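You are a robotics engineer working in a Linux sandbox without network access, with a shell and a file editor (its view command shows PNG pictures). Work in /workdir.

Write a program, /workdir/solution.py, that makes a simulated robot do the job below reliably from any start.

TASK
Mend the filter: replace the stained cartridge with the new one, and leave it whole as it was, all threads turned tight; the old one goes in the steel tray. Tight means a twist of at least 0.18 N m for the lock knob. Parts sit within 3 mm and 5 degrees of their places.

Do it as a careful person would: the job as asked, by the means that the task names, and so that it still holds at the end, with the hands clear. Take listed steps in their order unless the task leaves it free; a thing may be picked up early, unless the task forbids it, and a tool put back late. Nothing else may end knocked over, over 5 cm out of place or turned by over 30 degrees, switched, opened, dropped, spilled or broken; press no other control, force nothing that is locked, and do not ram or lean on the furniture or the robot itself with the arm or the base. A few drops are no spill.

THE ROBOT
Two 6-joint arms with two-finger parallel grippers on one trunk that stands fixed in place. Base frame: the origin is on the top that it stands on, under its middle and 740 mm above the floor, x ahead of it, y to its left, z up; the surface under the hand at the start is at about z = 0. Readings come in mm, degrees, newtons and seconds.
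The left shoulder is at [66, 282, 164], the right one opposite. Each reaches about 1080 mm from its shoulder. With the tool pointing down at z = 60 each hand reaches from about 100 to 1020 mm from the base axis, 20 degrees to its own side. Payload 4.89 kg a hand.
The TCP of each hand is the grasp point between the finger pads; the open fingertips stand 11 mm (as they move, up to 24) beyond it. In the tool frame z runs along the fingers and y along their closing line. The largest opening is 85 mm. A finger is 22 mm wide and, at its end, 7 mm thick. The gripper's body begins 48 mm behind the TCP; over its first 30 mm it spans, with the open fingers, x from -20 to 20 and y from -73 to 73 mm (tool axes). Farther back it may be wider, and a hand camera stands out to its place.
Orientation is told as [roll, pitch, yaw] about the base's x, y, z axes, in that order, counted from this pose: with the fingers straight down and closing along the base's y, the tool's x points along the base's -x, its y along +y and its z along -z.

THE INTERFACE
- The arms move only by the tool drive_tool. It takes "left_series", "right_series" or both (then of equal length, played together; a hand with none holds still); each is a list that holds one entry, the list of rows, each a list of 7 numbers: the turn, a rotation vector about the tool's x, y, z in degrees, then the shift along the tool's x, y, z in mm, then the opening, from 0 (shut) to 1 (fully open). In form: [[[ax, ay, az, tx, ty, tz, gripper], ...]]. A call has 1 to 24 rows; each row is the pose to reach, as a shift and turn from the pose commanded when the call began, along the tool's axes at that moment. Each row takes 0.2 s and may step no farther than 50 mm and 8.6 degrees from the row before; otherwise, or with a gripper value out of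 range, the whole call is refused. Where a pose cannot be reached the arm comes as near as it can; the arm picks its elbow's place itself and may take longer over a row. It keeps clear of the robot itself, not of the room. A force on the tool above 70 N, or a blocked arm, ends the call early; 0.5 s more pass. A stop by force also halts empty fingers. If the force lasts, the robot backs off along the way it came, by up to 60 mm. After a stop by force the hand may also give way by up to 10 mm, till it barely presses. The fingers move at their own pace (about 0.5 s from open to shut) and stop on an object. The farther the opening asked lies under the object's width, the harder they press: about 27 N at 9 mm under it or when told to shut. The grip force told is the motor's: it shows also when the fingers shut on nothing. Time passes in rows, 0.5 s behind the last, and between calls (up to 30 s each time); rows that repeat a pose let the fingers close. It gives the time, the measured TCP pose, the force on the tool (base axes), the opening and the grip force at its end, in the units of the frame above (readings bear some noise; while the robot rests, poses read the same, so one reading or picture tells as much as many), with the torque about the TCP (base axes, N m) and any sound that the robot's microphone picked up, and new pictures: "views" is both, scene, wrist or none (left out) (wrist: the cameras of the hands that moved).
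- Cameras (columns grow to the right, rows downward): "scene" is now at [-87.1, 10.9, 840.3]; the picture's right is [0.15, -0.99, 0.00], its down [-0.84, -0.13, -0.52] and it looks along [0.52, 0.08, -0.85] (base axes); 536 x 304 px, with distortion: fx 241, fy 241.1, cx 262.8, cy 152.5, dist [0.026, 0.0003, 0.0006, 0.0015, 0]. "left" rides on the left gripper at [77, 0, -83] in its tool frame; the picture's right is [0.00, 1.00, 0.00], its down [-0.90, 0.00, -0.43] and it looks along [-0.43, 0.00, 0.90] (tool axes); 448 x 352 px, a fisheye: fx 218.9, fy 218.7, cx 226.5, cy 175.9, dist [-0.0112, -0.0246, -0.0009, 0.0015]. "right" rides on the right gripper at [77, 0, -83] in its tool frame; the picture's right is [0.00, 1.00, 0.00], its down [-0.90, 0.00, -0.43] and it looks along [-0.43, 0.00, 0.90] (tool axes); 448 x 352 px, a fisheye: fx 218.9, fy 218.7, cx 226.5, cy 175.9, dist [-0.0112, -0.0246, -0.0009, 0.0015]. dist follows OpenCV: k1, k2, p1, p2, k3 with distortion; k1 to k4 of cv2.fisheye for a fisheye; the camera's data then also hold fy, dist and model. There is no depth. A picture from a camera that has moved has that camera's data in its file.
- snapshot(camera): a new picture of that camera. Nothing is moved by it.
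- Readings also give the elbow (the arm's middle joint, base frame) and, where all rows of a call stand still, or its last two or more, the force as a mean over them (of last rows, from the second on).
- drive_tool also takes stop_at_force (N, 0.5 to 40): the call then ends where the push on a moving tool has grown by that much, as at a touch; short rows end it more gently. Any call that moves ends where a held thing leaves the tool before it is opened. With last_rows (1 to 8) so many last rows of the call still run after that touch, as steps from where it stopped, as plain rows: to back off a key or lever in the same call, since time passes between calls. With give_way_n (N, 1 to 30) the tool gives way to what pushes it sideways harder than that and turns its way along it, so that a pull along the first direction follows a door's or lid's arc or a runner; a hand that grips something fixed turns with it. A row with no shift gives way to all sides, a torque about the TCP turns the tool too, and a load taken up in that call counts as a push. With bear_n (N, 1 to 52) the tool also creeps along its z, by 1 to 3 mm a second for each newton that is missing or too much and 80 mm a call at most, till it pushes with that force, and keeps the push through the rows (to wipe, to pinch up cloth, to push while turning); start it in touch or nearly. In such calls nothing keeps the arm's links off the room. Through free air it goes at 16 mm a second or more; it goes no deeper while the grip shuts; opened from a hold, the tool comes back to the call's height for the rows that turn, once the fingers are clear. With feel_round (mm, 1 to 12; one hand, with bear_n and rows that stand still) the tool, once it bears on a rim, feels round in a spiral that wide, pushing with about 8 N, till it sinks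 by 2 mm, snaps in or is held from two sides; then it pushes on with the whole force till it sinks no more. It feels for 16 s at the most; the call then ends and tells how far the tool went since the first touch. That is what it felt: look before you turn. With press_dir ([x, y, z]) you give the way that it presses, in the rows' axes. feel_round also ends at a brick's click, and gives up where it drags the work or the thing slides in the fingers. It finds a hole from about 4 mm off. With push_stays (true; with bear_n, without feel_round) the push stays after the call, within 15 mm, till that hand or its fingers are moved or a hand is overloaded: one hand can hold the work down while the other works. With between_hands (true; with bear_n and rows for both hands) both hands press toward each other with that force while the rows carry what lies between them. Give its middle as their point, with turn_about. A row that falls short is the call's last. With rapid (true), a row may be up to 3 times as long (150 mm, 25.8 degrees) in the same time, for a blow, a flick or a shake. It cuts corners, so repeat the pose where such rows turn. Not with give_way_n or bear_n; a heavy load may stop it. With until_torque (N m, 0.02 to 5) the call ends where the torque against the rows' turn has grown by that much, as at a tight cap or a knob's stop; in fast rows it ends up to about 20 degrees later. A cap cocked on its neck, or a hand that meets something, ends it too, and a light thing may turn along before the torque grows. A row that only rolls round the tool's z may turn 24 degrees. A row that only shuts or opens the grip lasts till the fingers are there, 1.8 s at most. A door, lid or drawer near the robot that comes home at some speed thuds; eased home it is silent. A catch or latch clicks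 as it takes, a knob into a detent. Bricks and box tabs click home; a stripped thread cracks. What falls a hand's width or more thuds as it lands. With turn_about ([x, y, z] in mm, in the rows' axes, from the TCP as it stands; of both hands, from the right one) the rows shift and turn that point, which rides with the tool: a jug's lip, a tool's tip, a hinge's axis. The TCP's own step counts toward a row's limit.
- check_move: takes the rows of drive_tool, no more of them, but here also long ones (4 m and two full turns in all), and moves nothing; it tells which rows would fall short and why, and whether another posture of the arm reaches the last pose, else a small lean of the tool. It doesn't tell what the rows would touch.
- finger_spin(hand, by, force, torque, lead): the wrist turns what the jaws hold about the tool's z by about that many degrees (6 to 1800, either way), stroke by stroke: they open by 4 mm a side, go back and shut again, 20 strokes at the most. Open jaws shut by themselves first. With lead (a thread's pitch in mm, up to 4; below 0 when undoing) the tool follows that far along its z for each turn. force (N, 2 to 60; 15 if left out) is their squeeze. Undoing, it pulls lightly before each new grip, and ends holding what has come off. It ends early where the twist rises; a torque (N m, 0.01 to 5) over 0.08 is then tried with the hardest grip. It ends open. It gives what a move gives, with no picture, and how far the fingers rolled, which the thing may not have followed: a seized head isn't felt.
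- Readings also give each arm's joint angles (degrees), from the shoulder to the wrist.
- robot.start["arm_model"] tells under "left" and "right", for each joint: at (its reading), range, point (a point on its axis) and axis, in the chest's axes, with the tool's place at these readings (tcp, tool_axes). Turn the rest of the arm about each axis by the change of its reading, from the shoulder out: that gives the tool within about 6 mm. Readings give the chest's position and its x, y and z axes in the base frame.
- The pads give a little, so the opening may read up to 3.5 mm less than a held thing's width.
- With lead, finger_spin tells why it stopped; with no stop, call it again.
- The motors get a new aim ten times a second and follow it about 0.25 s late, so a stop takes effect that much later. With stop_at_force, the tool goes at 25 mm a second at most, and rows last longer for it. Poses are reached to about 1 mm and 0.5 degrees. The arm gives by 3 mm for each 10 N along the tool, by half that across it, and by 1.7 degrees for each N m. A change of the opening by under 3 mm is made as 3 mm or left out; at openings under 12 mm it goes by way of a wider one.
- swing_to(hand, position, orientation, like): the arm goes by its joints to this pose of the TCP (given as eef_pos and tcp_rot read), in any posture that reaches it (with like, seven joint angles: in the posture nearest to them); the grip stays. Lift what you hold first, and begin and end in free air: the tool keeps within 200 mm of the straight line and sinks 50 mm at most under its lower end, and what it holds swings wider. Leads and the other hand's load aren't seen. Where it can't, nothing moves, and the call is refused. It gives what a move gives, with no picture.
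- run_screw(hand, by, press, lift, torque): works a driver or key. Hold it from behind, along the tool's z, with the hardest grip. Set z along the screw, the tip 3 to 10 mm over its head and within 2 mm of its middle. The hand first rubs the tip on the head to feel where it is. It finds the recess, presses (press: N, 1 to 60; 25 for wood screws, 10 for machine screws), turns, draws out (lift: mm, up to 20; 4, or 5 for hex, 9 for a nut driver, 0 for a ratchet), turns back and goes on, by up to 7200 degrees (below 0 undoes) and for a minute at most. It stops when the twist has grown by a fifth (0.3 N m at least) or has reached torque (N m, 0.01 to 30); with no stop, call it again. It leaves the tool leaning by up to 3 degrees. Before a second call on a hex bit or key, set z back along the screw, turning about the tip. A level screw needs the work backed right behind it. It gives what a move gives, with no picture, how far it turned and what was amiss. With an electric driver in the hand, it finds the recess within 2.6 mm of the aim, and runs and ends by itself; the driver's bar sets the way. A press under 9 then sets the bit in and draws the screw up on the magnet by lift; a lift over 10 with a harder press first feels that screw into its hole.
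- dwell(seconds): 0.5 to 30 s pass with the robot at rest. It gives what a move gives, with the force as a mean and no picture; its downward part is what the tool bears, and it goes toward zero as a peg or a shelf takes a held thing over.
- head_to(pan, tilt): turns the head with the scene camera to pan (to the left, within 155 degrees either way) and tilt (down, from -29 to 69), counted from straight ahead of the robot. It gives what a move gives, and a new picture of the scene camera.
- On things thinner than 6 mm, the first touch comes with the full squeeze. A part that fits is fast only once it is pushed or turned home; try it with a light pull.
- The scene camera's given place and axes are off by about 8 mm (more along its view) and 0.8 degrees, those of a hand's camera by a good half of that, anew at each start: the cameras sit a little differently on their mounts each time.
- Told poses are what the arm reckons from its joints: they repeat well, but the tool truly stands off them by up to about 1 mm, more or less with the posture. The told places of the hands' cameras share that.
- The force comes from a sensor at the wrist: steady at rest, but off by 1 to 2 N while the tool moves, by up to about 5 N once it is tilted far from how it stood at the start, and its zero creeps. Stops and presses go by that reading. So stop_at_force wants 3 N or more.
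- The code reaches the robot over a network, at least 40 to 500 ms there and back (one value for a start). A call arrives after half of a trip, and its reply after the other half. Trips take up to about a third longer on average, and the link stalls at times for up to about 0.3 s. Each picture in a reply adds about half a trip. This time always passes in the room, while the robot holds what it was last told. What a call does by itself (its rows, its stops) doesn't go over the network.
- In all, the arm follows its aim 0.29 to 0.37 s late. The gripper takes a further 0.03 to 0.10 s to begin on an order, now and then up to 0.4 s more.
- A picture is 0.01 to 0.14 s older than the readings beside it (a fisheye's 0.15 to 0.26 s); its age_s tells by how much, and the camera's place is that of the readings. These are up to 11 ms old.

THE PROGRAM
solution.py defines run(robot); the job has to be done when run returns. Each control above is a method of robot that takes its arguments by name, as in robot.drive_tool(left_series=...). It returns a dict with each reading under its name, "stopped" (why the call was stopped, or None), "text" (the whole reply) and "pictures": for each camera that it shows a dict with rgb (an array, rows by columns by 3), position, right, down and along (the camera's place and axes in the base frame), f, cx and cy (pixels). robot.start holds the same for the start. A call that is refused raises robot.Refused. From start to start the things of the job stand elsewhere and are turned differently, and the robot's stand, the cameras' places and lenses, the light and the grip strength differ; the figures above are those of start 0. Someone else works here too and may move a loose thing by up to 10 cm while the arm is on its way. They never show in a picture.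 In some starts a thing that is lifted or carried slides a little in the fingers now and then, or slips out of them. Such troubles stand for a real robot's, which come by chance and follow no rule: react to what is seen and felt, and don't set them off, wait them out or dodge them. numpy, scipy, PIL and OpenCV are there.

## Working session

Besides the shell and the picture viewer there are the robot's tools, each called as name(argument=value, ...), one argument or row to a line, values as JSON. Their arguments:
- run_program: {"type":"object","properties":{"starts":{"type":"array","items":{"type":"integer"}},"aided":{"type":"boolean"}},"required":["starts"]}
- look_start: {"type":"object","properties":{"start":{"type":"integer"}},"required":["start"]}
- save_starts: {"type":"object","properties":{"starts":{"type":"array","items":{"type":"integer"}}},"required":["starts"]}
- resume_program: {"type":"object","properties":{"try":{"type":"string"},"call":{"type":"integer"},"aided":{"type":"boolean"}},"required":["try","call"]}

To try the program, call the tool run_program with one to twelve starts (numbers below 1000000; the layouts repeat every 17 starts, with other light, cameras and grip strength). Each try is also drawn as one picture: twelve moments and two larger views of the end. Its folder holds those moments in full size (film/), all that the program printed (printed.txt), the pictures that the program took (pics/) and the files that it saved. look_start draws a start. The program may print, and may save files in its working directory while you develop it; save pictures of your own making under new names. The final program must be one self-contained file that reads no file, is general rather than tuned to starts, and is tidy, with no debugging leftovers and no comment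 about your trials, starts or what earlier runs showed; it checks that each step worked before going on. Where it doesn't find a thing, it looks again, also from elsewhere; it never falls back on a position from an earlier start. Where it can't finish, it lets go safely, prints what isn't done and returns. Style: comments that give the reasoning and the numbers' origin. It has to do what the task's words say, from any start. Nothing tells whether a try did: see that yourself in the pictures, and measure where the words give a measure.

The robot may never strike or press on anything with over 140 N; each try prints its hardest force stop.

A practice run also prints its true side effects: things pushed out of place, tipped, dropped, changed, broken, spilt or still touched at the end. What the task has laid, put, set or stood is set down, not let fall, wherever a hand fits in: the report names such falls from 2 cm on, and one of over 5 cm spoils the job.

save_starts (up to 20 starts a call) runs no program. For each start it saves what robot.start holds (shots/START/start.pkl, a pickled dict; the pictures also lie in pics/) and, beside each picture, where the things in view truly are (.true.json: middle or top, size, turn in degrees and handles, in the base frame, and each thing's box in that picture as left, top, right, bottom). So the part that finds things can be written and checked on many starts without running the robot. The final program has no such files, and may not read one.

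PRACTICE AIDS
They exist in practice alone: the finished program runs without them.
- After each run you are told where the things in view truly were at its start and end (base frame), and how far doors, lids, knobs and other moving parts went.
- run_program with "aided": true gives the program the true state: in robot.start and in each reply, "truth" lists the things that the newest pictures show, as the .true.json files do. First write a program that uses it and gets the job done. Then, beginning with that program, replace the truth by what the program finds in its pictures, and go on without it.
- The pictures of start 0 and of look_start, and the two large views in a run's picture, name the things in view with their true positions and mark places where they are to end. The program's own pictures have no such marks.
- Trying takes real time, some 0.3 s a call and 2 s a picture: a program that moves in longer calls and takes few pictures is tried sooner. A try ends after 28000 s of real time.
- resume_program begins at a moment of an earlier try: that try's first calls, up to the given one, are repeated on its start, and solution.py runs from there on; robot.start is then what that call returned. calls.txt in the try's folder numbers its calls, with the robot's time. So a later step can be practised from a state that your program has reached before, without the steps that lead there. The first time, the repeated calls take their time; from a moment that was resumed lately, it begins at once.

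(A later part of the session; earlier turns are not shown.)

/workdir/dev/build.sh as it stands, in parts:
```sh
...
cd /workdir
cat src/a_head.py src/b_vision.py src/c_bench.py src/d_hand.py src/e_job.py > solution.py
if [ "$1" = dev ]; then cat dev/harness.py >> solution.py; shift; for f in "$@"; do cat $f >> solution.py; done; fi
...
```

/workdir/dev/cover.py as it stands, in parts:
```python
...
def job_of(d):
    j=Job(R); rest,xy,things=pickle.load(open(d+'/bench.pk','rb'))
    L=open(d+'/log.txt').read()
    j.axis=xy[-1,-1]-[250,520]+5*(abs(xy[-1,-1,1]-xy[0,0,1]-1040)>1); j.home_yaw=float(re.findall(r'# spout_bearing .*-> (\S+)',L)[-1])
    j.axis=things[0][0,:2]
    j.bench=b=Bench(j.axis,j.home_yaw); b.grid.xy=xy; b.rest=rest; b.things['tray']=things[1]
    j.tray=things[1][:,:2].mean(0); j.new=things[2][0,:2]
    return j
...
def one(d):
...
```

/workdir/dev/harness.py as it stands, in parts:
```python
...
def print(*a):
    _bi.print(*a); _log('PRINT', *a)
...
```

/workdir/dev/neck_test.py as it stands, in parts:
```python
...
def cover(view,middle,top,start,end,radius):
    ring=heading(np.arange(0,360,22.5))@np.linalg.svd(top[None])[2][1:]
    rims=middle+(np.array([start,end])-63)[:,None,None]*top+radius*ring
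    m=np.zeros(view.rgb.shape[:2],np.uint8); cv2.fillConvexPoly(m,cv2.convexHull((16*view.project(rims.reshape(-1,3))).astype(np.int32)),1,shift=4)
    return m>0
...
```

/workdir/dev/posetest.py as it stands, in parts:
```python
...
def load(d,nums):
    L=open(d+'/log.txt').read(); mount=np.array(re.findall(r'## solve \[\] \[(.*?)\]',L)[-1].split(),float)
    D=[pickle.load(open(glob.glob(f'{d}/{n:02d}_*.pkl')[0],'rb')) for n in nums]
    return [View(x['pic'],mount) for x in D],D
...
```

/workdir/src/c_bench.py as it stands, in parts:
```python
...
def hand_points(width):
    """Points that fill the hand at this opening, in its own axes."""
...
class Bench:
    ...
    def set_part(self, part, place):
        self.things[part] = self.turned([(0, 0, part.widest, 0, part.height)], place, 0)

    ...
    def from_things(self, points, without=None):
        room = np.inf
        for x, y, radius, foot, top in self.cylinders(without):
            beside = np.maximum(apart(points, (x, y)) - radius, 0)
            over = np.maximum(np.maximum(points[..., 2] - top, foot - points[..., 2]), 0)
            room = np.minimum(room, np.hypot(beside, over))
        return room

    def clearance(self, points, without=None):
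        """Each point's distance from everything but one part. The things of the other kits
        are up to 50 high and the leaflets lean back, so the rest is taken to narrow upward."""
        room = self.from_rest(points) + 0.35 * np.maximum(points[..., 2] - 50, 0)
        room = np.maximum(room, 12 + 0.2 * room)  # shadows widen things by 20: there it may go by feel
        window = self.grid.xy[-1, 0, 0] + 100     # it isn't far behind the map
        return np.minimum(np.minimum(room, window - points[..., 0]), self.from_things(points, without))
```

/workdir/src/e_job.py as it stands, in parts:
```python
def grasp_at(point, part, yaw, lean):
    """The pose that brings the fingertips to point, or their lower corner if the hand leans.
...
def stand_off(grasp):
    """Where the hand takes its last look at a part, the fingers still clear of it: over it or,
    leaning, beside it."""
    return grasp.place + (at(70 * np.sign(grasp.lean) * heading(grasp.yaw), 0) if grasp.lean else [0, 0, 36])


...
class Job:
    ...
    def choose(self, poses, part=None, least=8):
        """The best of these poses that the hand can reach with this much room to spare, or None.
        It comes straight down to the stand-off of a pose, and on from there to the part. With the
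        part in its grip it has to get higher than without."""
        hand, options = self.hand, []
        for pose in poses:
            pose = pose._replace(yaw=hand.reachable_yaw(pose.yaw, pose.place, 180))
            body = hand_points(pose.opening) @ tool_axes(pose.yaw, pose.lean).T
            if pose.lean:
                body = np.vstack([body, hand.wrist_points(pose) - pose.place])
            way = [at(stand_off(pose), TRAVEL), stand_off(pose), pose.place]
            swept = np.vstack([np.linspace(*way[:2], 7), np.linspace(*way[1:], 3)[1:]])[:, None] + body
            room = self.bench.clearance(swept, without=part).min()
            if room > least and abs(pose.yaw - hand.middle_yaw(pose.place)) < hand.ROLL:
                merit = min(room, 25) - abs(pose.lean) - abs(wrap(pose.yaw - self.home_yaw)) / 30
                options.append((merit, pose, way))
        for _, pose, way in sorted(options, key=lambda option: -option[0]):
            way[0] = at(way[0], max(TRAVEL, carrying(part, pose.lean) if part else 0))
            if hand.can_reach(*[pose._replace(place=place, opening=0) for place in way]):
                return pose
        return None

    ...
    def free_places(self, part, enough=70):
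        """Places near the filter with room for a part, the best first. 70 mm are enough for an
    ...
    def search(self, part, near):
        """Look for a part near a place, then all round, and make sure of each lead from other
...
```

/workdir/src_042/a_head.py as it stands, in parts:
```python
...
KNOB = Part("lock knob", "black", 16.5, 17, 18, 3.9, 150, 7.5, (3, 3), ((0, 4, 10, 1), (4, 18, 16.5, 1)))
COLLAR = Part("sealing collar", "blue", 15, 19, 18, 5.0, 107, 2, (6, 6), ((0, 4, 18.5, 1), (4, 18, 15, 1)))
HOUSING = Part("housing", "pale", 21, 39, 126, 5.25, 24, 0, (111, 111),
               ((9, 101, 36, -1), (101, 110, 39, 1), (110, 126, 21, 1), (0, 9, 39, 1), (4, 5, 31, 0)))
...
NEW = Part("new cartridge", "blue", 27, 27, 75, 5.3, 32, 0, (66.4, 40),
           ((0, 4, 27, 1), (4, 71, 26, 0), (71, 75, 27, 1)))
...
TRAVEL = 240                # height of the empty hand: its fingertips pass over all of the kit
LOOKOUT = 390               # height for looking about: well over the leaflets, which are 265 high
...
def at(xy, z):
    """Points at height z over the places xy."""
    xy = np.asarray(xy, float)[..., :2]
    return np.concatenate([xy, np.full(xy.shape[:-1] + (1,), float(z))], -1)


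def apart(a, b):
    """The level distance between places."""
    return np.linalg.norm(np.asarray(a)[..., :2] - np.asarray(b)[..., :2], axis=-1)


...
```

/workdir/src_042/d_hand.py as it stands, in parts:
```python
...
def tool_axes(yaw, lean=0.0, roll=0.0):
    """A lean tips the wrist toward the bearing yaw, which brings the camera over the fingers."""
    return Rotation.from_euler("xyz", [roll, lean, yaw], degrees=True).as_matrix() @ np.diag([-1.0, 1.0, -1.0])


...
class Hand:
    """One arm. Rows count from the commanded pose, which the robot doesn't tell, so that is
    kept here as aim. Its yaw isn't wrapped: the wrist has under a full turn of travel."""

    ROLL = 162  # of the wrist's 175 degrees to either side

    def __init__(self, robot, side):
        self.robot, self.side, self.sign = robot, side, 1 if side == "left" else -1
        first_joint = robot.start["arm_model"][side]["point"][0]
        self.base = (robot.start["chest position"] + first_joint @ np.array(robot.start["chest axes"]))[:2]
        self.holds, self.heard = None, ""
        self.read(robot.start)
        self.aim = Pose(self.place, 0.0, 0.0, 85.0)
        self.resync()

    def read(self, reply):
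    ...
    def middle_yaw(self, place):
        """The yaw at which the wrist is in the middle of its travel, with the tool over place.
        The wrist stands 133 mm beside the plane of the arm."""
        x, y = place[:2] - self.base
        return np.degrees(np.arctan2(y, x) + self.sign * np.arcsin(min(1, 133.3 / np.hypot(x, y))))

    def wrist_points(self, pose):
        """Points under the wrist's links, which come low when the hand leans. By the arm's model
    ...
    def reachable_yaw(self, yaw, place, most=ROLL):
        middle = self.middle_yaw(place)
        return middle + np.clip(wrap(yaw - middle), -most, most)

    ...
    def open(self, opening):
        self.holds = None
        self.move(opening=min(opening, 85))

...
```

```bash
cd /workdir && r=045_start120; n=$(grep -n "found housing" runs/$r/log.txt | head -1 | cut -d: -f1); sed -n "$n,\$p" runs/$r/log.txt | grep -v "   #" | cut -c1-260 | awk 'BEGIN{p=""} {k=$2; if ($0 ~ /can_reach/ && p ~ /can_reach/ && $0 !~ /every row/) next; print; p=$0}' | head -60
```

```text
PRINT   found housing [403. -19.  39.] [-0.9 -0.4  0. ] TRUE [401.0, -17.0, 39.0] tilt 90
  31 stand_up/turn_over/choose/can_reach every row is in reach
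  32 stand_up/turn_over/shift_fallen/grip_fallen/come_to/travel t=357.8 p=[416.5, -13.1, 240.0] r=[0.2, 0.0, 92.9] F=[0.4, 0.1, -0.4] M=0.01 w=85.0   
  33 stand_up/turn_over/shift_fallen/grip_fallen/come_to/travel t=360.5 p=[283.3, -78.1, 240.1] r=[0.2, -37.9, 26.1] F=[-0.9, 0.4, 0.3] M=-0.06 w=64.4   
  34 stand_up/turn_over/shift_fallen/grip_fallen/come_to/lower t=368.8 p=[283.3, -77.7, 49.1] r=[0.2, -37.9, 26.2] F=[-1.2, 0.2, -0.1] M=-0.04 w=64.4   
  35 stand_up/turn_over/shift_fallen/grip_fallen t=372.2 p=[345.4, -46.9, 48.7] r=[0.2, -37.8, 26.1] F=[-2.4, -0.5, -0.6] M=-0.07 w=64.4   
  36 stand_up/turn_over/shift_fallen/grip_fallen/grip t=373.7 p=[345.7, -46.9, 48.9] r=[0.2, -37.8, 26.1] F=[-1.3, 0.2, 0.1] M=-0.06 w=40.2   
  37 stand_up/turn_over/shift_fallen/lift t=374.9 p=[345.7, -47.0, 57.1] r=[0.1, -37.7, 26.1] F=[-1.4, 0.0, -1.5] M=-0.08 w=40.2   HELD housing [61.3, 30.0, -13.1] tilt 87
  38 stand_up/turn_over/shift_fallen/lift t=376.4 p=[283.2, -78.4, 56.5] r=[0.1, -38.0, 26.2] F=[-0.8, 0.3, -1.5] M=-0.04 w=40.2   HELD housing [61.8, 30.4, -12.5] tilt 87
  39 stand_up/turn_over/shift_fallen/lift t=379.9 p=[283.5, -78.6, 317.1] r=[0.1, -38.0, 26.2] F=[-1.2, -0.2, -1.4] M=-0.03 w=40.2   HELD housing [61.5, 29.6, -13.1] tilt 87
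  40 stand_up/turn_over/shift_fallen/first_of/release/choose/can_reach left hand would fall short: row 13, 14, 15, 16, 17, 18, 19 (row 13: joint 6 at its end (1 is at the shoulder);
  43 stand_up/turn_over/shift_fallen/first_of/release/choose/can_reach every row is in reach
  44 stand_up/turn_over/shift_fallen/first_of/release/choose/can_reach every row is in reach
  45 stand_up/turn_over/shift_fallen/put/travel t=386.9 p=[367.0, -146.5, 316.7] r=[-0.2, 38.4, -147.1] F=[-1.5, 0.1, -1.0] M=-0.07 w=40.2   HELD housing [-4.0, -1.5, -69.7] tilt 11
  46 stand_up/turn_over/shift_fallen/put/lower t=394.2 p=[367.0, -146.4, 150.7] r=[-0.4, 37.9, -147.1] F=[-1.7, 0.1, -0.5] M=-0.06 w=40.2   HELD housing [-4.0, -1.6, -69.7] tilt 11
  47 stand_up/turn_over/shift_fallen/put t=397.8 p=[425.2, -107.9, 151.2] r=[-0.3, 37.9, -147.1] F=[-1.3, -0.1, -0.9] M=-0.04 w=40.2   HELD housing [-4.2, -2.1, -70.2] tilt 11
  48 stand_up/turn_over/shift_fallen/put/touch/lower t=398.9 p=[425.3, -107.8, 139.5] r=[-0.3, 38.0, -147.1] F=[-1.3, 0.0, 0.8] M=-0.03 w=40.2   HELD housing [-4.3, -2.2, -70.5] tilt 11
  49 stand_up/turn_over/shift_fallen/put/touch/lower t=400.3 p=[425.1, -107.9, 139.5] r=[-0.3, 38.1, -147.1] F=[-1.2, 0.3, 0.7] M=-0.05 w=40.2 TOUCH  HELD housing [-4.1, -2.1, -70.5] tilt 11
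  50 stand_up/turn_over/shift_fallen/put/open t=401.7 p=[425.1, -107.9, 139.3] r=[-0.4, 38.1, -147.1] F=[-1.6, 0.0, 0.1] M=-0.06 w=85.0   
  51 stand_up/turn_over/shift_fallen/put t=403.2 p=[366.1, -146.8, 135.4] r=[-0.3, 38.1, -147.1] F=[-1.2, 0.4, 0.1] M=-0.07 w=85.0   
  52 stand_up/turn_over/shift_fallen/travel t=404.5 p=[365.9, -146.8, 240.7] r=[-0.3, 38.0, -147.2] F=[-1.4, 0.2, 0.6] M=-0.07 w=85.0   
  53 stand_up/turn_over/shift_fallen/travel t=406.2 p=[429.8, -106.0, 239.9] r=[-0.2, 0.0, -147.1] F=[0.1, 0.4, -0.4] M=0.02 w=85.0   
  54 stand_up/_search/search/look_from/travel t=407.5 p=[429.5, -106.0, 366.2] r=[-0.1, 0.1, -147.1] F=[0.6, 0.3, -0.3] M=0.01 w=85.0   
  55 stand_up/_search/search/look_from/travel t=412.0 p=[429.7, -106.5, 365.7] r=[0.1, 0.3, 0.1] F=[0.5, 0.7, -0.1] M=0.01 w=85.0   
  56 stand_up/_search/search/look_from/look/picture t=412.9 p=[429.8, -106.5, 365.7] r=[0.1, 0.3, 0.1] F=[0.4, 0.4, 0.0] M=0.01 w=85.0   
   PIC 07_stand_up-_search-search new:[207, 19, 38] filter:[397, -129, 63] sealing:[355, 70, 118] lock:[284, -70, 9] stained:[355, 71, 70]
  57 stand_up/_search/search/close_views/first_of/choose/can_reach every row is in reach
  58 stand_up/_search/search/close_views/travel t=414.8 p=[399.8, -129.6, 239.6] r=[0.2, 0.2, 3.0] F=[0.8, 0.1, -0.1] M=0.01 w=85.0   
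  59 stand_up/_search/search/close_views/lower t=418.2 p=[399.3, -129.5, 170.8] r=[0.2, 0.2, 2.9] F=[0.3, 0.1, 0.1] M=0.02 w=85.0   
  60 stand_up/_search/search/close_views/look/picture t=419.1 p=[399.4, -129.4, 170.9] r=[0.2, 0.1, 2.9] F=[0.2, 0.0, -0.1] M=0.02 w=85.0   
   PIC 08__up-_search-search-close_views new:[207, 19, 38] filter:[335, -180, 63] sealing:[355, 70, 118] lock:[284, -70, 9] stained:[355, 71, 70]
  61 stand_up/_search/search/close_views/first_of/choose/can_reach every row is in reach
  62 stand_up/_search/search/close_views/travel t=420.4 p=[399.5, -129.2, 240.4] r=[0.1, 0.1, 2.9] F=[0.6, 0.1, -0.8] M=0.01 w=85.0   
  63 stand_up/_search/search/close_views/travel t=423.5 p=[399.7, -129.2, 240.1] r=[0.1, -0.1, 93.1] F=[0.2, 0.1, -0.4] M=0.01 w=85.0   
  64 stand_up/_search/search/close_views/lower t=427.0 p=[399.8, -129.6, 170.9] r=[0.1, -0.1, 93.0] F=[0.5, 0.4, 0.0] M=0.03 w=85.0   
  65 stand_up/_search/search/close_views/look/picture t=427.8 p=[399.8, -129.6, 171.0] r=[0.1, -0.1, 93.0] F=[0.6, 0.5, -0.1] M=0.03 w=85.0   
   PIC 09__up-_search-search-close_views new:[207, 19, 38] filter:[335, -180, 63] sealing:[355, 70, 118] lock:[284, -70, 9] stained:[355, 71, 70]
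  66 stand_up/_search/search/close_views/first_of/choose/can_reach every row is in reach
  67 stand_up/_search/search/close_views/travel t=429.2 p=[399.8, -129.4, 240.1] r=[0.0, 0.0, 93.0] F=[0.7, 0.2, -0.5] M=0.01 w=85.0   
  68 stand_up/_search/search/close_views/travel t=434.4 p=[400.0, -129.5, 239.6] r=[0.2, 0.0, -86.9] F=[0.5, 0.4, -0.4] M=0.0 w=85.0   
  69 stand_up/_search/search/close_views/lower t=437.9 p=[399.3, -129.4, 171.3] r=[0.2, 0.0, -86.8] F=[0.7, 0.3, 0.1] M=0.01 w=85.0   
  70 stand_up/_search/search/close_views/look/picture t=438.8 p=[399.3, -129.3, 171.4] r=[0.2, 0.0, -86.8] F=[0.6, 0.5, 0.1] M=0.01 w=85.0   
   PIC 10__up-_search-search-close_views new:[207, 19, 38] filter:[335, -180, 63] sealing:[355, 70, 118] lock:[284, -70, 9] stained:[355, 71, 70]
  71 stand_up/_search/search/close_views/first_of/choose/can_reach every row is in reach
  72 stand_up/_search/search/close_views/travel t=450.1 p=[399.2, -129.6, 240.1] r=[0.2, 0.0, -86.8] F=[0.2, 0.4, -0.6] M=0.0 w=85.0   
  73 stand_up/_search/search/close_views/travel t=453.9 p=[588.0, -264.1, 238.5] r=[-0.3, 0.2, 33.2] F=[0.8, 0.5, -0.2] M=0.01 w=85.0   
  74 stand_up/_search/search/close_views/lower t=457.3 p=[588.8, -266.0, 171.1] r=[0.0, 0.0, 33.1] F=[0.4, 1.3, 0.8] M=0.0 w=85.0   
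  75 stand_up/_search/search/close_views/look/picture t=458.2 p=[588.8, -266.0, 171.0] r=[0.0, 0.0, 33.1] F=[0.2, 0.7, 0.7] M=-0.01 w=85.0   
   PIC 11__up-_search-search-close_views new:[207, 19, 38] filter:[335, -180, 63] sealing:[355, 70, 118] lock:[284, -70, 9] stained:[355, 71, 70]
  76 stand_up/_search/search/close_views/first_of/choose/can_reach left hand would fall short: row 9, 10, 11, 12 (row 9: joint 3 at its end (1 is at the shoulder); short by 5.0 
  79 stand_up/_search/search/look_from/travel t=473.5 p=[588.4, -265.7, 236.3] r=[-0.3, 0.0, 33.1] F=[0.8, 0.5, -0.6] M=0.01 w=85.0   
PRINT again the left arm fell short of its aim
  80 let_go/open t=474.4 p=[588.5, -265.0, 235.9] r=[-0.1, 0.0, 33.1] F=[0.8, 0.6, -0.7] M=0.01 w=85.0   
  81 let_go t=475.4 p=[588.0, -264.1, 238.8] r=[-0.2, 0.0, 33.1] F=[1.0, 0.6, -0.2] M=0.01 w=85.0   
  82 stand_up/_search/search/look_from/travel t=476.3 p=[587.5, -264.4, 241.7] r=[-0.3, 0.0, 33.1] F=[0.7, 0.3, -0.6] M=0.02 w=85.0   
PRINT again the left arm fell short of its aim
  83 let_go/open t=477.2 p=[587.5, -264.2, 241.5] r=[-0.3, 0.0, 33.1] F=[0.8, 0.5, -0.4] M=0.01 w=85.0   
  84 let_go t=478.1 p=[587.5, -264.3, 241.6] r=[-0.3, 0.0, 33.1] F=[0.8, 0.3, -0.5] M=0.01 w=85.0   
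PRINT stood None TRUE [335.0, -180.0, 63.0] tilt 0
```

View /workdir/runs/045_start120/film.png

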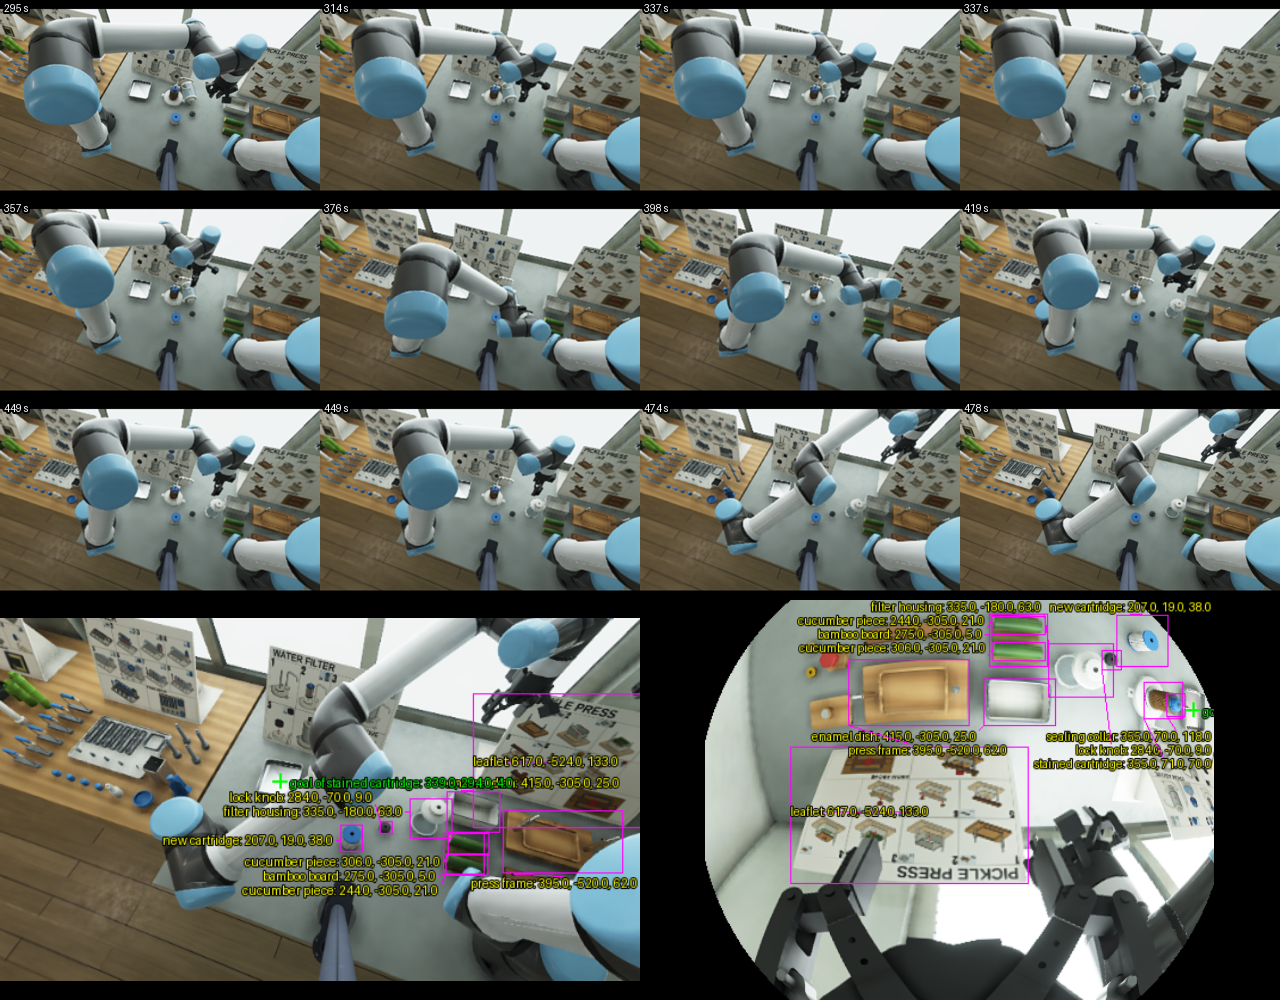

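```bash
cd /workdir && python - <<'E'
p='src/d_hand.py'; s=open(p).read()
old='''    ROLL = 162  # of the wrist's 175 degrees to either side
'''
new='''    ROLL = 162   # of the wrist's 175 degrees to either side
    REACH = 770  # from the arm's base: by its model, the hand can't rise to LOOKOUT much farther out
'''
assert old in s; open(p,'w').write(s.replace(old,new))
p='src/e_job.py'; s=open(p).read()
old='''            if room > least and abs(pose.yaw - hand.middle_yaw(pose.place)) < hand.ROLL:
'''
new='''            in_range = abs(pose.yaw - hand.middle_yaw(pose.place)) < hand.ROLL
            if room > least and in_range and apart(pose.place, hand.base) < hand.REACH:
'''
assert old in s; open(p,'w').write(s.replace(old,new))
E
python - <<'E'
import pickle,numpy as np,glob,re
st=pickle.load(open('/workdir/shots/2/start.pkl','rb'))
m=st['arm_model']['left']; print(np.round(m['point'],0)); print(st['chest position'])
# farthest low poses in the logged ordinary runs
base=(np.array(st['chest position'])+np.array(m['point'][0])@np.array(st['chest axes']))[:2]; print(base)
far=[]
for f in glob.glob('/workdir/runs/03[2-6]_start*/log.txt'):
    for l in open(f):
        k=re.search(r' (\S+) t=\S+ p=\[(\S+), (\S+), (\S+)\]',l)
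        if k and 'make_room' not in l:
            p=np.array(list(map(float,k.groups()[1:]))); far.append((round(np.linalg.norm(p[:2]-base)),round(p[2]),k.group(1)[-50:],f[14:26]))
far.sort(reverse=True); print(*far[:6],sep='\n'); print([x for x in far if x[1]<150][:3])
E
sed -i 's/^_SEED, _COUNT = .*/_SEED, _COUNT = 7, 2/' dev/x_drop.py; dev/build.sh dev dev/x_drop.py
```

```text
[[ 60. 420.   0.]
 [ 77. 283.   0.]
 [ 77. 283.   0.]
 [107. 419. 422.]
 [496. 466. 429.]
 [511. 340. 429.]
 [611. 352. 329.]]
[-0.1, 0.1, 164.0]
[ 59.9 420.1]
(739, 389, 'survey/find_filter/look_from/travel', '034_start81/')
(732, 390, 'survey/find_filter/look_from/travel', '032_start58/')
(730, 391, 'survey/find_filter/look_from/travel', '033_start64/')
(730, 390, 'survey/find_filter/look_from/travel', '036_start92/')
(706, 390, 'survey/look_from/travel', '033_start70/')
(706, 390, 'survey/look_from/look/picture', '033_start70/')
[(678, 133, 'install/pick/close_in/look/picture', '032_start52/'), (678, 133, 'install/pick/close_in/grip', '032_start52/'), (678, 133, 'install/pick/close_in', '032_start52/')]
1619 solution.py
```

run_program(
  starts=[103,106,109,112,115],
  aided=true,
)

```text
start 103: the program ran to its end; ended at 458 s after 207 calls; force stops 0; side effects: none; picture: runs/046_start103/film.png
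truly, at the start (base frame, mm): new cartridge middle [207.0, 19.0, 38.0], turned 9.0 degrees; filter housing middle [355.0, 70.0, 87.0], turned -90.0 degrees; lock knob middle [355.0, 70.0, 159.0], turned -90.0 degrees; stained cartridge middle [355.0, 70.0, 70.0], turned -90.0 degrees; filter scrap top [339.0, 294.0, 4.0], turned -83.0 degrees; leaflet middle [569.0, 208.0, 133.0], turned -93.0 degrees; cup peg middle [385.0, 600.0, 48.0], turned 90.0 degrees; steel tray middle [339.0, 294.0, 14.0], turned -83.0 degrees; cup peg middle [320.0, 600.0, 48.0], turned 90.0 degrees
truly, at the end (base frame, mm): new cartridge middle [18.0, -168.0, 27.0], turned -150.0 degrees; filter housing middle [410.0, -110.0, 63.0], turned -90.0 degrees; sealing collar middle [220.0, 139.0, 9.0], turned -90.0 degrees; lock knob middle [304.0, -91.0, 9.0], turned -103.0 degrees; stained cartridge middle [333.0, 298.0, 42.0], turned -90.0 degrees; filter scrap top [339.0, 294.0, 4.0], turned -83.0 degrees; leaflet middle [614.0, -520.0, 133.0], turned -90.0 degrees; enamel dish middle [415.0, -305.0, 25.0], turned -90.0 degrees; cucumber piece middle [306.0, -305.0, 21.0], turned -90.0 degrees; cucumber piece middle [244.0, -305.0, 21.0], turned -90.0 degrees; bamboo board middle [275.0, -305.0, 5.0], turned -90.0 degrees; press frame middle [395.0, -520.0, 62.0], turned -90.0 degrees
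  DROP new cartr install/pick/lift 3
Trying again: the new cartridge slipped out of the fingers.
Stopped: the fallen new cartridge is nowhere that the hand can get at it. Not done: put in the new cartridge; press on the sealing collar; put on the housing; screw the lock knob tight.

start 106: the program ran to its end; ended at 815 s after 372 calls; force stops 0; side effects: none; picture: runs/046_start106/film.png
truly, at the start (base frame, mm): new cartridge middle [383.0, -87.0, 38.0], turned 68.0 degrees; filter housing middle [355.0, 70.0, 87.0], turned -90.0 degrees; lock knob middle [355.0, 70.0, 159.0], turned -90.0 degrees; stained cartridge middle [355.0, 70.0, 70.0], turned -90.0 degrees; filter scrap top [283.0, 219.0, 4.0], turned -94.0 degrees; leaflet middle [606.0, 92.0, 133.0], turned -88.0 degrees; enamel dish middle [415.0, -305.0, 25.0], turned -90.0 degrees; cucumber piece middle [306.0, -305.0, 21.0], turned -90.0 degrees
truly, at the end (base frame, mm): new cartridge middle [355.0, 70.0, 70.0], turned 52.0 degrees; filter housing middle [355.0, 71.0, 87.0], turned -87.0 degrees; lock knob middle [355.0, 70.0, 159.0], turned -138.0 degrees; stained cartridge middle [284.0, 223.0, 42.0], turned -90.0 degrees; filter scrap top [283.0, 219.0, 4.0], turned -94.0 degrees; steel tray middle [283.0, 219.0, 14.0], turned -94.0 degrees; leaflet middle [606.0, 92.0, 133.0], turned -88.0 degrees; leaflet middle [614.0, -520.0, 133.0], turned -90.0 degrees; enamel dish middle [415.0, -305.0, 25.0], turned -90.0 degrees; press frame middle [395.0, -520.0, 62.0], turned -90.0 degrees; cucumber piece middle [306.0, -305.0, 21.0], turned -90.0 degrees; cucumber piece middle [244.0, -305.0, 21.0], turned -90.0 degrees
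Trying again: the housing slipped out of the fingers.
  DROP housing ark/set_down/put/lower 4
Trying again: the housing slipped out of the fingers.
  found housing [ 280. -146.   63.] None TRUE [280.0, -145.0, 63.0] tilt 0
  DROP new cartr install/pick/lift 0
Trying again: the new cartridge slipped out of the fingers.
  found new cartr [384. -87.  38.] None TRUE [383.0, -87.0, 38.0] tilt 0
Done: the filter is whole and tight, with the new cartridge in it and the old one in the tray.

start 109: the program ran to its end; ended at 414 s after 177 calls; force stops 0; side effects: none; picture: runs/046_start109/film.png
truly, at the start (base frame, mm): new cartridge middle [299.0, 299.0, 38.0], turned -179.0 degrees; filter housing middle [305.0, 470.0, 87.0], turned -90.0 degrees; sealing collar middle [305.0, 470.0, 116.0], turned -90.0 degrees; lock knob middle [305.0, 470.0, 159.0], turned -90.0 degrees; stained cartridge middle [305.0, 470.0, 70.0], turned -90.0 degrees; filter scrap top [250.0, 659.0, 4.0], turned -92.0 degrees; chopstick cup middle [180.0, 1070.0, 40.0], turned -90.0 degrees; cup peg middle [270.0, 1075.0, 48.0], turned 90.0 degrees; cup peg middle [335.0, 1075.0, 48.0], turned 90.0 degrees; cup peg middle [270.0, 1000.0, 48.0], turned 90.0 degrees; cup divider middle [150.0, 985.0, 47.0], turned -90.0 degrees; scourer dish middle [80.0, 1075.0, 14.0], turned 90.0 degrees; cup peg middle [335.0, 1000.0, 48.0], turned 90.0 degrees; leaflet middle [514.0, 1280.0, 133.0], turned -90.0 degrees; leaflet middle [564.0, -120.0, 133.0], turned -90.0 degrees; enamel dish middle [365.0, 95.0, 25.0], turned -90.0 degrees
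truly, at the end (base frame, mm): new cartridge middle [299.0, 299.0, 38.0], turned -179.0 degrees; filter housing middle [194.0, 820.0, 63.0], turned -90.0 degrees; sealing collar middle [341.0, 568.0, 9.0], turned 151.0 degrees; lock knob middle [105.0, 770.0, 9.0], turned -139.0 degrees; stained cartridge middle [305.0, 470.0, 70.0], turned -90.0 degrees; filter scrap top [250.0, 659.0, 4.0], turned -92.0 degrees; steel tray middle [250.0, 659.0, 14.0], turned -92.0 degrees; leaflet middle [512.0, 425.0, 133.0], turned -88.0 degrees; leaflet middle [564.0, -120.0, 133.0], turned -90.0 degrees; press frame middle [345.0, -120.0, 62.0], turned -90.0 degrees; enamel dish middle [365.0, 95.0, 25.0], turned -90.0 degrees
  DROP sealing c ark/set_down/put/lower 3
Trying again: the sealing collar slipped out of the fingers.
  found sealing c [341. 568.   9.] None TRUE [341.0, 568.0, 9.0] tilt 180
Stopped: there is no room to stand the sealing collar up. Not done: take off the sealing collar; put the stained cartridge in the steel tray; put in the new cartridge; press on the sealing collar; put on the housing; screw the lock knob tight.

start 112: the program ran to its end; ended at 594 s after 308 calls; force stops 0; side effects: press cucumber0 was pushed out of place; picture: runs/046_start112/film.png
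truly, at the start (base frame, mm): new cartridge middle [240.0, 7.0, 38.0], turned 75.0 degrees; filter housing middle [355.0, 70.0, 87.0], turned -90.0 degrees; lock knob middle [355.0, 70.0, 159.0], turned -90.0 degrees; stained cartridge middle [355.0, 70.0, 70.0], turned -90.0 degrees; filter scrap top [283.0, 245.0, 4.0], turned -73.0 degrees; leaflet middle [568.0, 3.0, 133.0], turned -84.0 degrees; cup peg middle [385.0, 600.0, 48.0], turned 90.0 degrees; cup peg middle [385.0, 675.0, 48.0], turned 90.0 degrees
truly, at the end (base frame, mm): new cartridge middle [356.0, 70.0, 70.0], turned 76.0 degrees; filter housing middle [110.0, -259.0, 38.0], turned 2.0 degrees; sealing collar middle [355.0, 70.0, 116.0], turned -174.0 degrees; lock knob middle [309.0, -90.0, 9.0], turned -105.0 degrees; stained cartridge middle [279.0, 247.0, 42.0], turned -90.0 degrees; filter scrap top [283.0, 245.0, 4.0], turned -73.0 degrees; leaflet middle [614.0, -520.0, 133.0], turned -90.0 degrees; enamel dish middle [415.0, -305.0, 25.0], turned -90.0 degrees; cucumber piece middle [306.0, -305.0, 21.0], turned -90.0 degrees; cucumber piece middle [242.0, -306.0, 21.0], turned -90.0 degrees; bamboo board middle [275.0, -305.0, 5.0], turned -90.0 degrees; leaflet middle [568.0, 3.0, 133.0], turned -84.0 degrees; press frame middle [395.0, -520.0, 62.0], turned -90.0 degrees
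  DROP sealing c stall/slide_down/lower 1
Trying again: the sealing collar slipped out of the fingers.
Trying again: the housing slipped out of the fingers.
Stopped: the fallen housing is nowhere that the hand can get at it. Not done: put on the housing; screw the lock knob tight.

start 115: the program ran to its end; ended at 863 s after 466 calls; force stops 0; side effects: filter old was dropped, not set down; picture: runs/046_start115/film.png
truly, at the start (base frame, mm): new cartridge middle [220.0, 316.0, 38.0], turned 166.0 degrees; filter housing middle [305.0, 470.0, 87.0], turned -90.0 degrees; sealing collar middle [305.0, 470.0, 116.0], turned -90.0 degrees; lock knob middle [305.0, 470.0, 159.0], turned -90.0 degrees; stained cartridge middle [305.0, 470.0, 70.0], turned -90.0 degrees; filter scrap top [263.0, 671.0, 4.0], turned -55.0 degrees; chopstick cup middle [180.0, 1070.0, 40.0], turned -90.0 degrees; cup peg middle [270.0, 1075.0, 48.0], turned 90.0 degrees; cup peg middle [335.0, 1075.0, 48.0], turned 90.0 degrees; cup peg middle [270.0, 1000.0, 48.0], turned 90.0 degrees; cup divider middle [150.0, 985.0, 47.0], turned -90.0 degrees; scourer dish middle [80.0, 1075.0, 14.0], turned 90.0 degrees; cup peg middle [335.0, 1000.0, 48.0], turned 90.0 degrees; enamel dish middle [365.0, 95.0, 25.0], turned -90.0 degrees; cucumber piece middle [256.0, 95.0, 21.0], turned -90.0 degrees; leaflet middle [564.0, -120.0, 133.0], turned -90.0 degrees
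truly, at the end (base frame, mm): new cartridge middle [306.0, 470.0, 70.0], turned 76.0 degrees; filter housing middle [305.0, 470.0, 87.0], turned -91.0 degrees; lock knob middle [305.0, 470.0, 159.0], turned 159.0 degrees; stained cartridge middle [259.0, 671.0, 42.0], turned -92.0 degrees; filter scrap top [263.0, 671.0, 4.0], turned -55.0 degrees; leaflet middle [528.0, 611.0, 133.0], turned -82.0 degrees; steel tray middle [263.0, 671.0, 14.0], turned -55.0 degrees; leaflet middle [564.0, -120.0, 133.0], turned -90.0 degrees; press frame middle [345.0, -120.0, 62.0], turned -90.0 degrees; enamel dish middle [365.0, 95.0, 25.0], turned -90.0 degrees; cucumber piece middle [256.0, 95.0, 21.0], turned -90.0 degrees; cucumber piece middle [194.0, 95.0, 21.0], turned -90.0 degrees; yoke bar middle [210.0, -120.0, 8.0], turned -90.0 degrees; bamboo board middle [225.0, 95.0, 5.0], turned -90.0 degrees
Trying again: the lock knob slipped out of the fingers.
  found lock knob [281. 249.   9.] None TRUE [281.0, 250.0, 9.0] tilt 0
  DROP stained c ard/set_down/put/lower 6
Trying again: the stained cartridge slipped out of the fingers.
  found stained c [259. 672.  38.] None TRUE [259.0, 672.0, 42.0] tilt 0
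  DROP housing stall/slide_down/lower 1
Trying again: the housing slipped out of the fingers.
Trying again: the lock knob slid in the fingers.
Done: the filter is whole and tight, with the new cartridge in it and the old one in the tray.
```

```bash
cd /workdir && r=046_start109; n=$(grep -n "found sealing" runs/$r/log.txt | head -1 | cut -d: -f1); sed -n "$((n-2)),\$p" runs/$r/log.txt | cut -c1-240 | head -50
```

```text
   # find_upright [sealing collar [341.07 568.01] 20 0] -> [[0.79 [340.57 569.01]]]
   # fit_hole [sealing collar [341.07 568.01] 18] -> [340.68 569.04]
PRINT   found sealing c [341. 568.   9.] None TRUE [341.0, 568.0, 9.0] tilt 180
 157 recover/stand_up/on_its_head/plan/choose/can_reach every row is in reach
   # plan [sealing collar [340.82 567.93   0.  ] 0] -> Pose([340.82 567.93  29.18],18,0,52)
 158 recover/stand_up/on_its_head/travel t=315.1 p=[341.4, 568.3, 240.2] r=[-0.1, -0.1, 18.0] F=[0.4, -0.2, 0.8] M=0.03 w=33.9   
 159 recover/stand_up/on_its_head/touch/lower t=323.9 p=[340.9, 567.8, 45.2] r=[-0.2, -0.1, 17.9] F=[0.1, 0.5, 0.2] M=0.02 w=33.9   
 160 recover/stand_up/on_its_head/touch/lower t=325.8 p=[340.8, 568.1, 41.2] r=[-0.2, -0.1, 17.9] F=[0.2, 0.2, 1.2] M=0.03 w=33.9 TOUCH  
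 161 recover/stand_up/on_its_head t=327.7 p=[341.3, 568.3, 240.4] r=[0.0, -0.3, 17.9] F=[0.0, 0.3, -0.1] M=-0.01 w=33.9   
   ## on_its_head [sealing collar [340.82 567.93   9.  ]] TRUE [341.0, 568.0, 9.0] tilt 180 True
 162 recover/stand_up/move_out/first_of/choose/can_reach every row is in reach
 163 recover/stand_up/move_out/shift_fallen/grip_fallen/come_to/travel t=349.3 p=[341.1, 568.0, 239.9] r=[0.1, -0.1, -90.2] F=[0.0, -0.1, 0.3] M=0.01 w=67.9   
 164 recover/stand_up/move_out/shift_fallen/grip_fallen/come_to/lower t=357.4 p=[340.8, 567.8, 60.9] r=[0.0, -0.1, -90.1] F=[0.1, 0.2, 1.1] M=0.02 w=67.9   
 165 recover/stand_up/move_out/shift_fallen/grip_fallen t=359.9 p=[340.9, 568.3, 24.4] r=[0.1, -0.1, -90.1] F=[-0.1, 0.2, 0.4] M=0.03 w=67.9   
 166 recover/stand_up/move_out/shift_fallen/grip_fallen/grip t=361.4 p=[340.9, 568.3, 24.4] r=[0.1, -0.1, -90.1] F=[0.2, 0.6, 1.2] M=0.02 w=37.1   
 167 recover/stand_up/move_out/shift_fallen/lift t=364.5 p=[340.7, 567.5, 211.0] r=[0.1, -0.1, -90.1] F=[0.2, 0.0, 0.1] M=0.01 w=37.1   HELD sealing [-0.7, -0.5, -15.0] tilt 180
 168 recover/stand_up/move_out/shift_fallen/put/travel t=395.7 p=[340.8, 567.6, 211.1] r=[0.1, -0.1, -90.1] F=[0.4, 0.1, 0.1] M=0.01 w=37.1   HELD sealing [0.2, -0.6, -15.1] tilt 180
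 169 recover/stand_up/move_out/shift_fallen/put/lower t=403.4 p=[340.7, 567.8, 40.4] r=[0.1, -0.1, -90.1] F=[0.0, 0.4, 0.5] M=0.03 w=37.1   HELD sealing [0.3, -0.8, -15.4] tilt 180
 170 recover/stand_up/move_out/shift_fallen/put t=404.6 p=[340.8, 567.9, 40.5] r=[0.1, -0.1, -90.1] F=[-0.1, 0.4, 0.5] M=0.03 w=37.1   HELD sealing [0.2, -0.9, -15.5] tilt 180
 171 recover/stand_up/move_out/shift_fallen/put/touch/lower t=405.9 p=[341.0, 568.1, 29.1] r=[0.1, -0.1, -90.1] F=[0.1, 0.3, 0.0] M=0.03 w=37.1   HELD sealing [0.0, -0.1, -15.1] tilt 180
 172 recover/stand_up/move_out/shift_fallen/put/touch/lower t=407.9 p=[341.1, 568.2, 24.5] r=[0.1, -0.1, -90.1] F=[0.0, 0.3, 0.9] M=0.02 w=37.1 TOUCH  HELD sealing [-0.1, -0.2, -15.5] tilt 180
 173 recover/stand_up/move_out/shift_fallen/put/open t=409.1 p=[341.0, 568.2, 24.5] r=[0.1, -0.1, -90.1] F=[0.1, 0.0, 0.5] M=0.03 w=67.9   
 174 recover/stand_up/move_out/shift_fallen/put t=410.4 p=[340.4, 567.6, 60.7] r=[0.1, -0.1, -90.1] F=[0.2, 0.5, 0.3] M=0.0 w=67.9   
PRINT Stopped: there is no room to stand the sealing collar up. Not done: take off the sealing collar; put the stained cartridge in the steel tray; put in the new cartridge; press on the sealing collar; put on the housing; screw the lock kn
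 175 let_go/open t=411.7 p=[340.5, 567.7, 60.6] r=[0.1, -0.1, -90.1] F=[0.1, 0.4, 0.5] M=0.0 w=85.3   
 176 let_go t=413.4 p=[340.4, 567.4, 240.0] r=[0.2, 0.1, -90.1] F=[0.0, 0.7, 0.3] M=0.0 w=85.3   
```

```bash
cd /workdir && r=046_start112; n=$(grep -n "housing slipped" runs/$r/log.txt | head -1 | cut -d: -f1); sed -n "$((n-9)),$((n+14))p" runs/$r/log.txt | cut -c1-260
```

```text
 235 install/pick/close_in t=430.2 p=[205.6, -144.8, 169.3] r=[0.0, -0.1, 2.7] F=[0.1, 0.4, 0.8] M=0.02 w=64.5   
 236 install/pick/close_in t=432.3 p=[205.4, -144.4, 133.2] r=[0.0, -0.1, 2.7] F=[-0.4, 0.2, 0.9] M=0.0 w=64.5   
 237 install/pick/close_in/grip t=434.0 p=[205.4, -144.3, 133.4] r=[0.0, -0.1, 2.9] F=[-0.6, 0.2, 0.4] M=-0.01 w=42.0   
 238 install/pick/close_in/look/picture t=434.8 p=[205.4, -144.3, 133.4] r=[0.0, -0.1, 2.9] F=[-0.6, 0.5, 0.3] M=-0.02 w=42.0   HELD housing [-0.4, -0.7, -70.4] tilt 0
   PIC 33_install-pick-close_in new:[356, 70, 70] filter:[205, -145, 63] sealing:[355, 70, 116] lock:[309, -90, 9] stained:[279, 247, 42] steel:[283, 245, 14]
   # fit_hole [housing [ 205.4 -144.3  133.4] 126.00] -> [ 205.33 -144.15]
   ## close_in [housing Pose([ 205.29 -144.47  132.97],3,0,64)] -0.02 True
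 239 install/pick/lift t=437.6 p=[204.9, -144.7, 315.7] r=[0.0, -0.1, 2.9] F=[-0.6, 0.0, -1.3] M=-0.01 w=42.0   HELD housing [-0.9, -0.3, -69.7] tilt 0
 240 install/hold_over_rod/travel t=438.7 p=[231.3, -108.2, 314.9] r=[-0.3, 0.1, 2.8] F=[-0.4, 0.1, 0.0] M=-0.01 w=0.0 stopped in row 3 (left hand): the held thing left the tool; the commanded pose is now the measured one ['heard: thud'] HELD housing [-67.3, -
PRINT Trying again: the housing slipped out of the fingers.
 241 recover/let_go/open t=439.8 p=[231.4, -108.1, 315.0] r=[-0.2, 0.0, 2.8] F=[-0.2, 0.0, 0.3] M=-0.01 w=22.0   
 242 recover/let_go t=440.6 p=[231.4, -108.1, 315.0] r=[-0.2, 0.0, 2.8] F=[-0.5, 0.1, 0.3] M=-0.01 w=22.0   
 243 recover/feel_for/travel t=442.5 p=[355.4, 69.3, 238.5] r=[-0.4, 0.2, 2.8] F=[-0.5, -0.4, 0.3] M=0.0 w=16.1   
 244 recover/feel_for/touch/lower t=445.6 p=[355.5, 69.1, 177.8] r=[-0.2, 0.0, 2.8] F=[-0.2, 0.0, 0.7] M=0.0 w=16.1   
 245 recover/feel_for/touch/lower t=447.9 p=[355.6, 69.1, 165.9] r=[-0.2, 0.0, 2.8] F=[0.2, 0.4, 0.6] M=0.02 w=16.1   
 246 recover/feel_for t=449.0 p=[355.0, 69.5, 239.5] r=[-0.3, 0.0, 2.8] F=[-0.2, -0.1, -0.1] M=-0.02 w=16.1   
   ## feel_for [housing] nan None
 247 recover/stand_up/_search/search/look_from/travel t=450.3 p=[355.4, 70.3, 366.1] r=[-0.3, -0.1, 2.8] F=[-0.7, 0.0, 0.2] M=-0.01 w=16.1   
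 248 recover/stand_up/_search/search/look_from/travel t=452.1 p=[230.5, -107.9, 366.6] r=[-0.3, 0.1, -0.4] F=[-0.4, 0.5, 0.1] M=-0.02 w=85.1   
 249 recover/stand_up/_search/search/look_from/look/picture t=453.0 p=[231.0, -107.4, 366.6] r=[-0.4, 0.2, -0.4] F=[0.2, 0.2, 0.3] M=-0.01 w=85.1   
   PIC 34_ecover-stand_up-_search-search new:[356, 70, 70] filter:[110, -259, 38]/tilt90 sealing:[355, 70, 116] lock:[309, -90, 9] stained:[279, 247, 42]
   # find_upright [housing [ 151.01 -104.89] 260] -> []
   # find_lying [[] housing <368>] -> [0.71 [ 109.53 -262.04   39.  ] [-0. -1. -0.]]
 250 recover/stand_up/_search/search/close_views/first_of/choose/can_reach left hand would fall short: row 4, 5, 6, 7, 8, 9 (row 4: the arm would meet the other arm; short by 21.0 mm an
```

```bash
cd /workdir && cat > /tmp/d.py <<'E'
import sys,time; sys.argv=['x']
src=open('/workdir/dev/cover.py').read().split("def one(d)")[0]; exec(src)
np.set_printoptions(precision=0)
j=job_of('runs/046_start109'); b=j.bench
b.set_part(NEW,np.array([299.,299])); b.set_part(KNOB,np.array([105.,770])); b.set_part(HOUSING,np.array([194.,820]))
def room(pose):
    hand=j.hand; pose=pose._replace(yaw=hand.reachable_yaw(pose.yaw,pose.place,180))
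    body=hand_points(pose.opening)@tool_axes(pose.yaw,pose.lean).T
    if pose.lean: body=np.vstack([body,hand.wrist_points(pose)-pose.place])
    way=[at(stand_off(pose),TRAVEL),stand_off(pose),pose.place]
    sw=(np.vstack([np.linspace(*way[:2],7),np.linspace(*way[1:],3)[1:]])[:,None]+body).reshape(-1,3)
    return b.clearance(sw,COLLAR).min() if abs(pose.yaw-hand.middle_yaw(pose.place))<162 else -1
P=j.free_places(COLLAR,enough=130)
for p in P:
    r={(l,y):room(grasp_at(at(p,7),COLLAR,y,l)) for y in range(0,360,30) for l in (38,-38)}
    k=max(r,key=r.get); print(p,'free',round(float(b.clearance(p[None])[0])),'reach',round(float(apart(p,j.hand.base))),'best',k,round(r[k],1),'best+',round(max(v for k,v in r.items() if k[0]>0),1))
g=b.grid.xy; c=b.clearance(at(g,0)); img=np.dstack([np.clip(c*3,0,255)]*3).astype(np.uint8)
img[b.rest<=0]=(0,0,120); img[b.from_things(at(g,0))<=0]=(0,160,0)
img[abs(apart(g,j.hand.base)-270)<3]=(255,120,0)
for p in P: img[apart(g,p)<7]=(0,255,255)
cv2.imwrite('/tmp/m.png',cv2.resize(img[::-1,::-1],None,fx=4,fy=4,interpolation=cv2.INTER_NEAREST)); print(g[0,0],g[-1,-1],j.home_yaw)
E
python /tmp/d.py; grep -n "def peaks" -A14 src/b_vision.py
```

```text
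[350. 575.   0.] free 45 reach 329 best (-38, 90) 0.0 best+ 0.0
[350. 355.   0.] free 47 reach 297 best (-38, 60) 0.0 best+ 0.0
[350. 615.   0.] free 39 reach 349 best (-38, 0) 0.0 best+ 0.0
[345. 235.   0.] free 52 reach 340 best (-38, 30) 0.0 best+ 0.0
[250. 225.   0.] free 62 reach 272 best (38, 30) 0.0 best+ 0.0
[115. 690.   0.] free 63 reach 276 best (-38, 90) 2.3 best+ 0.0
[365. 285.   0.] free 40 reach 333 best (-38, 30) 0.0 best+ 0.0
[290. 220.   0.] free 52 reach 305 best (-38, 30) 2.5 best+ 2.5
[ 75. 695.   0.] free 60 reach 275 best (38, 0) 10.9 best+ 10.9
[ 65. 840.   0.] free 64 reach 420 best (-38, 120) 1.3 best+ 0.0
[-95. -50.] [550. 985.] 3.0
145:    def peaks(self, score, least, spacing, most=4):
146-        found, score = [], score.copy()
147-        while len(found) < most and score.max() >= least:
148-            place = self.xy[np.unravel_index(score.argmax(), score.shape)].astype(float)
149-            found.append((float(score.max()), place))
150-            score[apart(self.xy, place) < spacing] = 0
151-        return found
152-
153-
154-def filter_score(view, grid):
155-    """A lone black knob over a white cap over a white base, with bare bench round it."""
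156-    knob = grid.ring(view, view.black, 160, 6, 14) * ramp(grid.ring(view, view.black, 160, 32, 44), 0.3, 0.1)
157-    return (knob * grid.ring(view, view.white, 132, 27, 37) * np.sqrt(grid.ring(view, view.white, 24, 45, 58))
158-            * ramp(grid.ring(view, view.bare, 0, 90, 130), 0.0, 0.3))
159-
```

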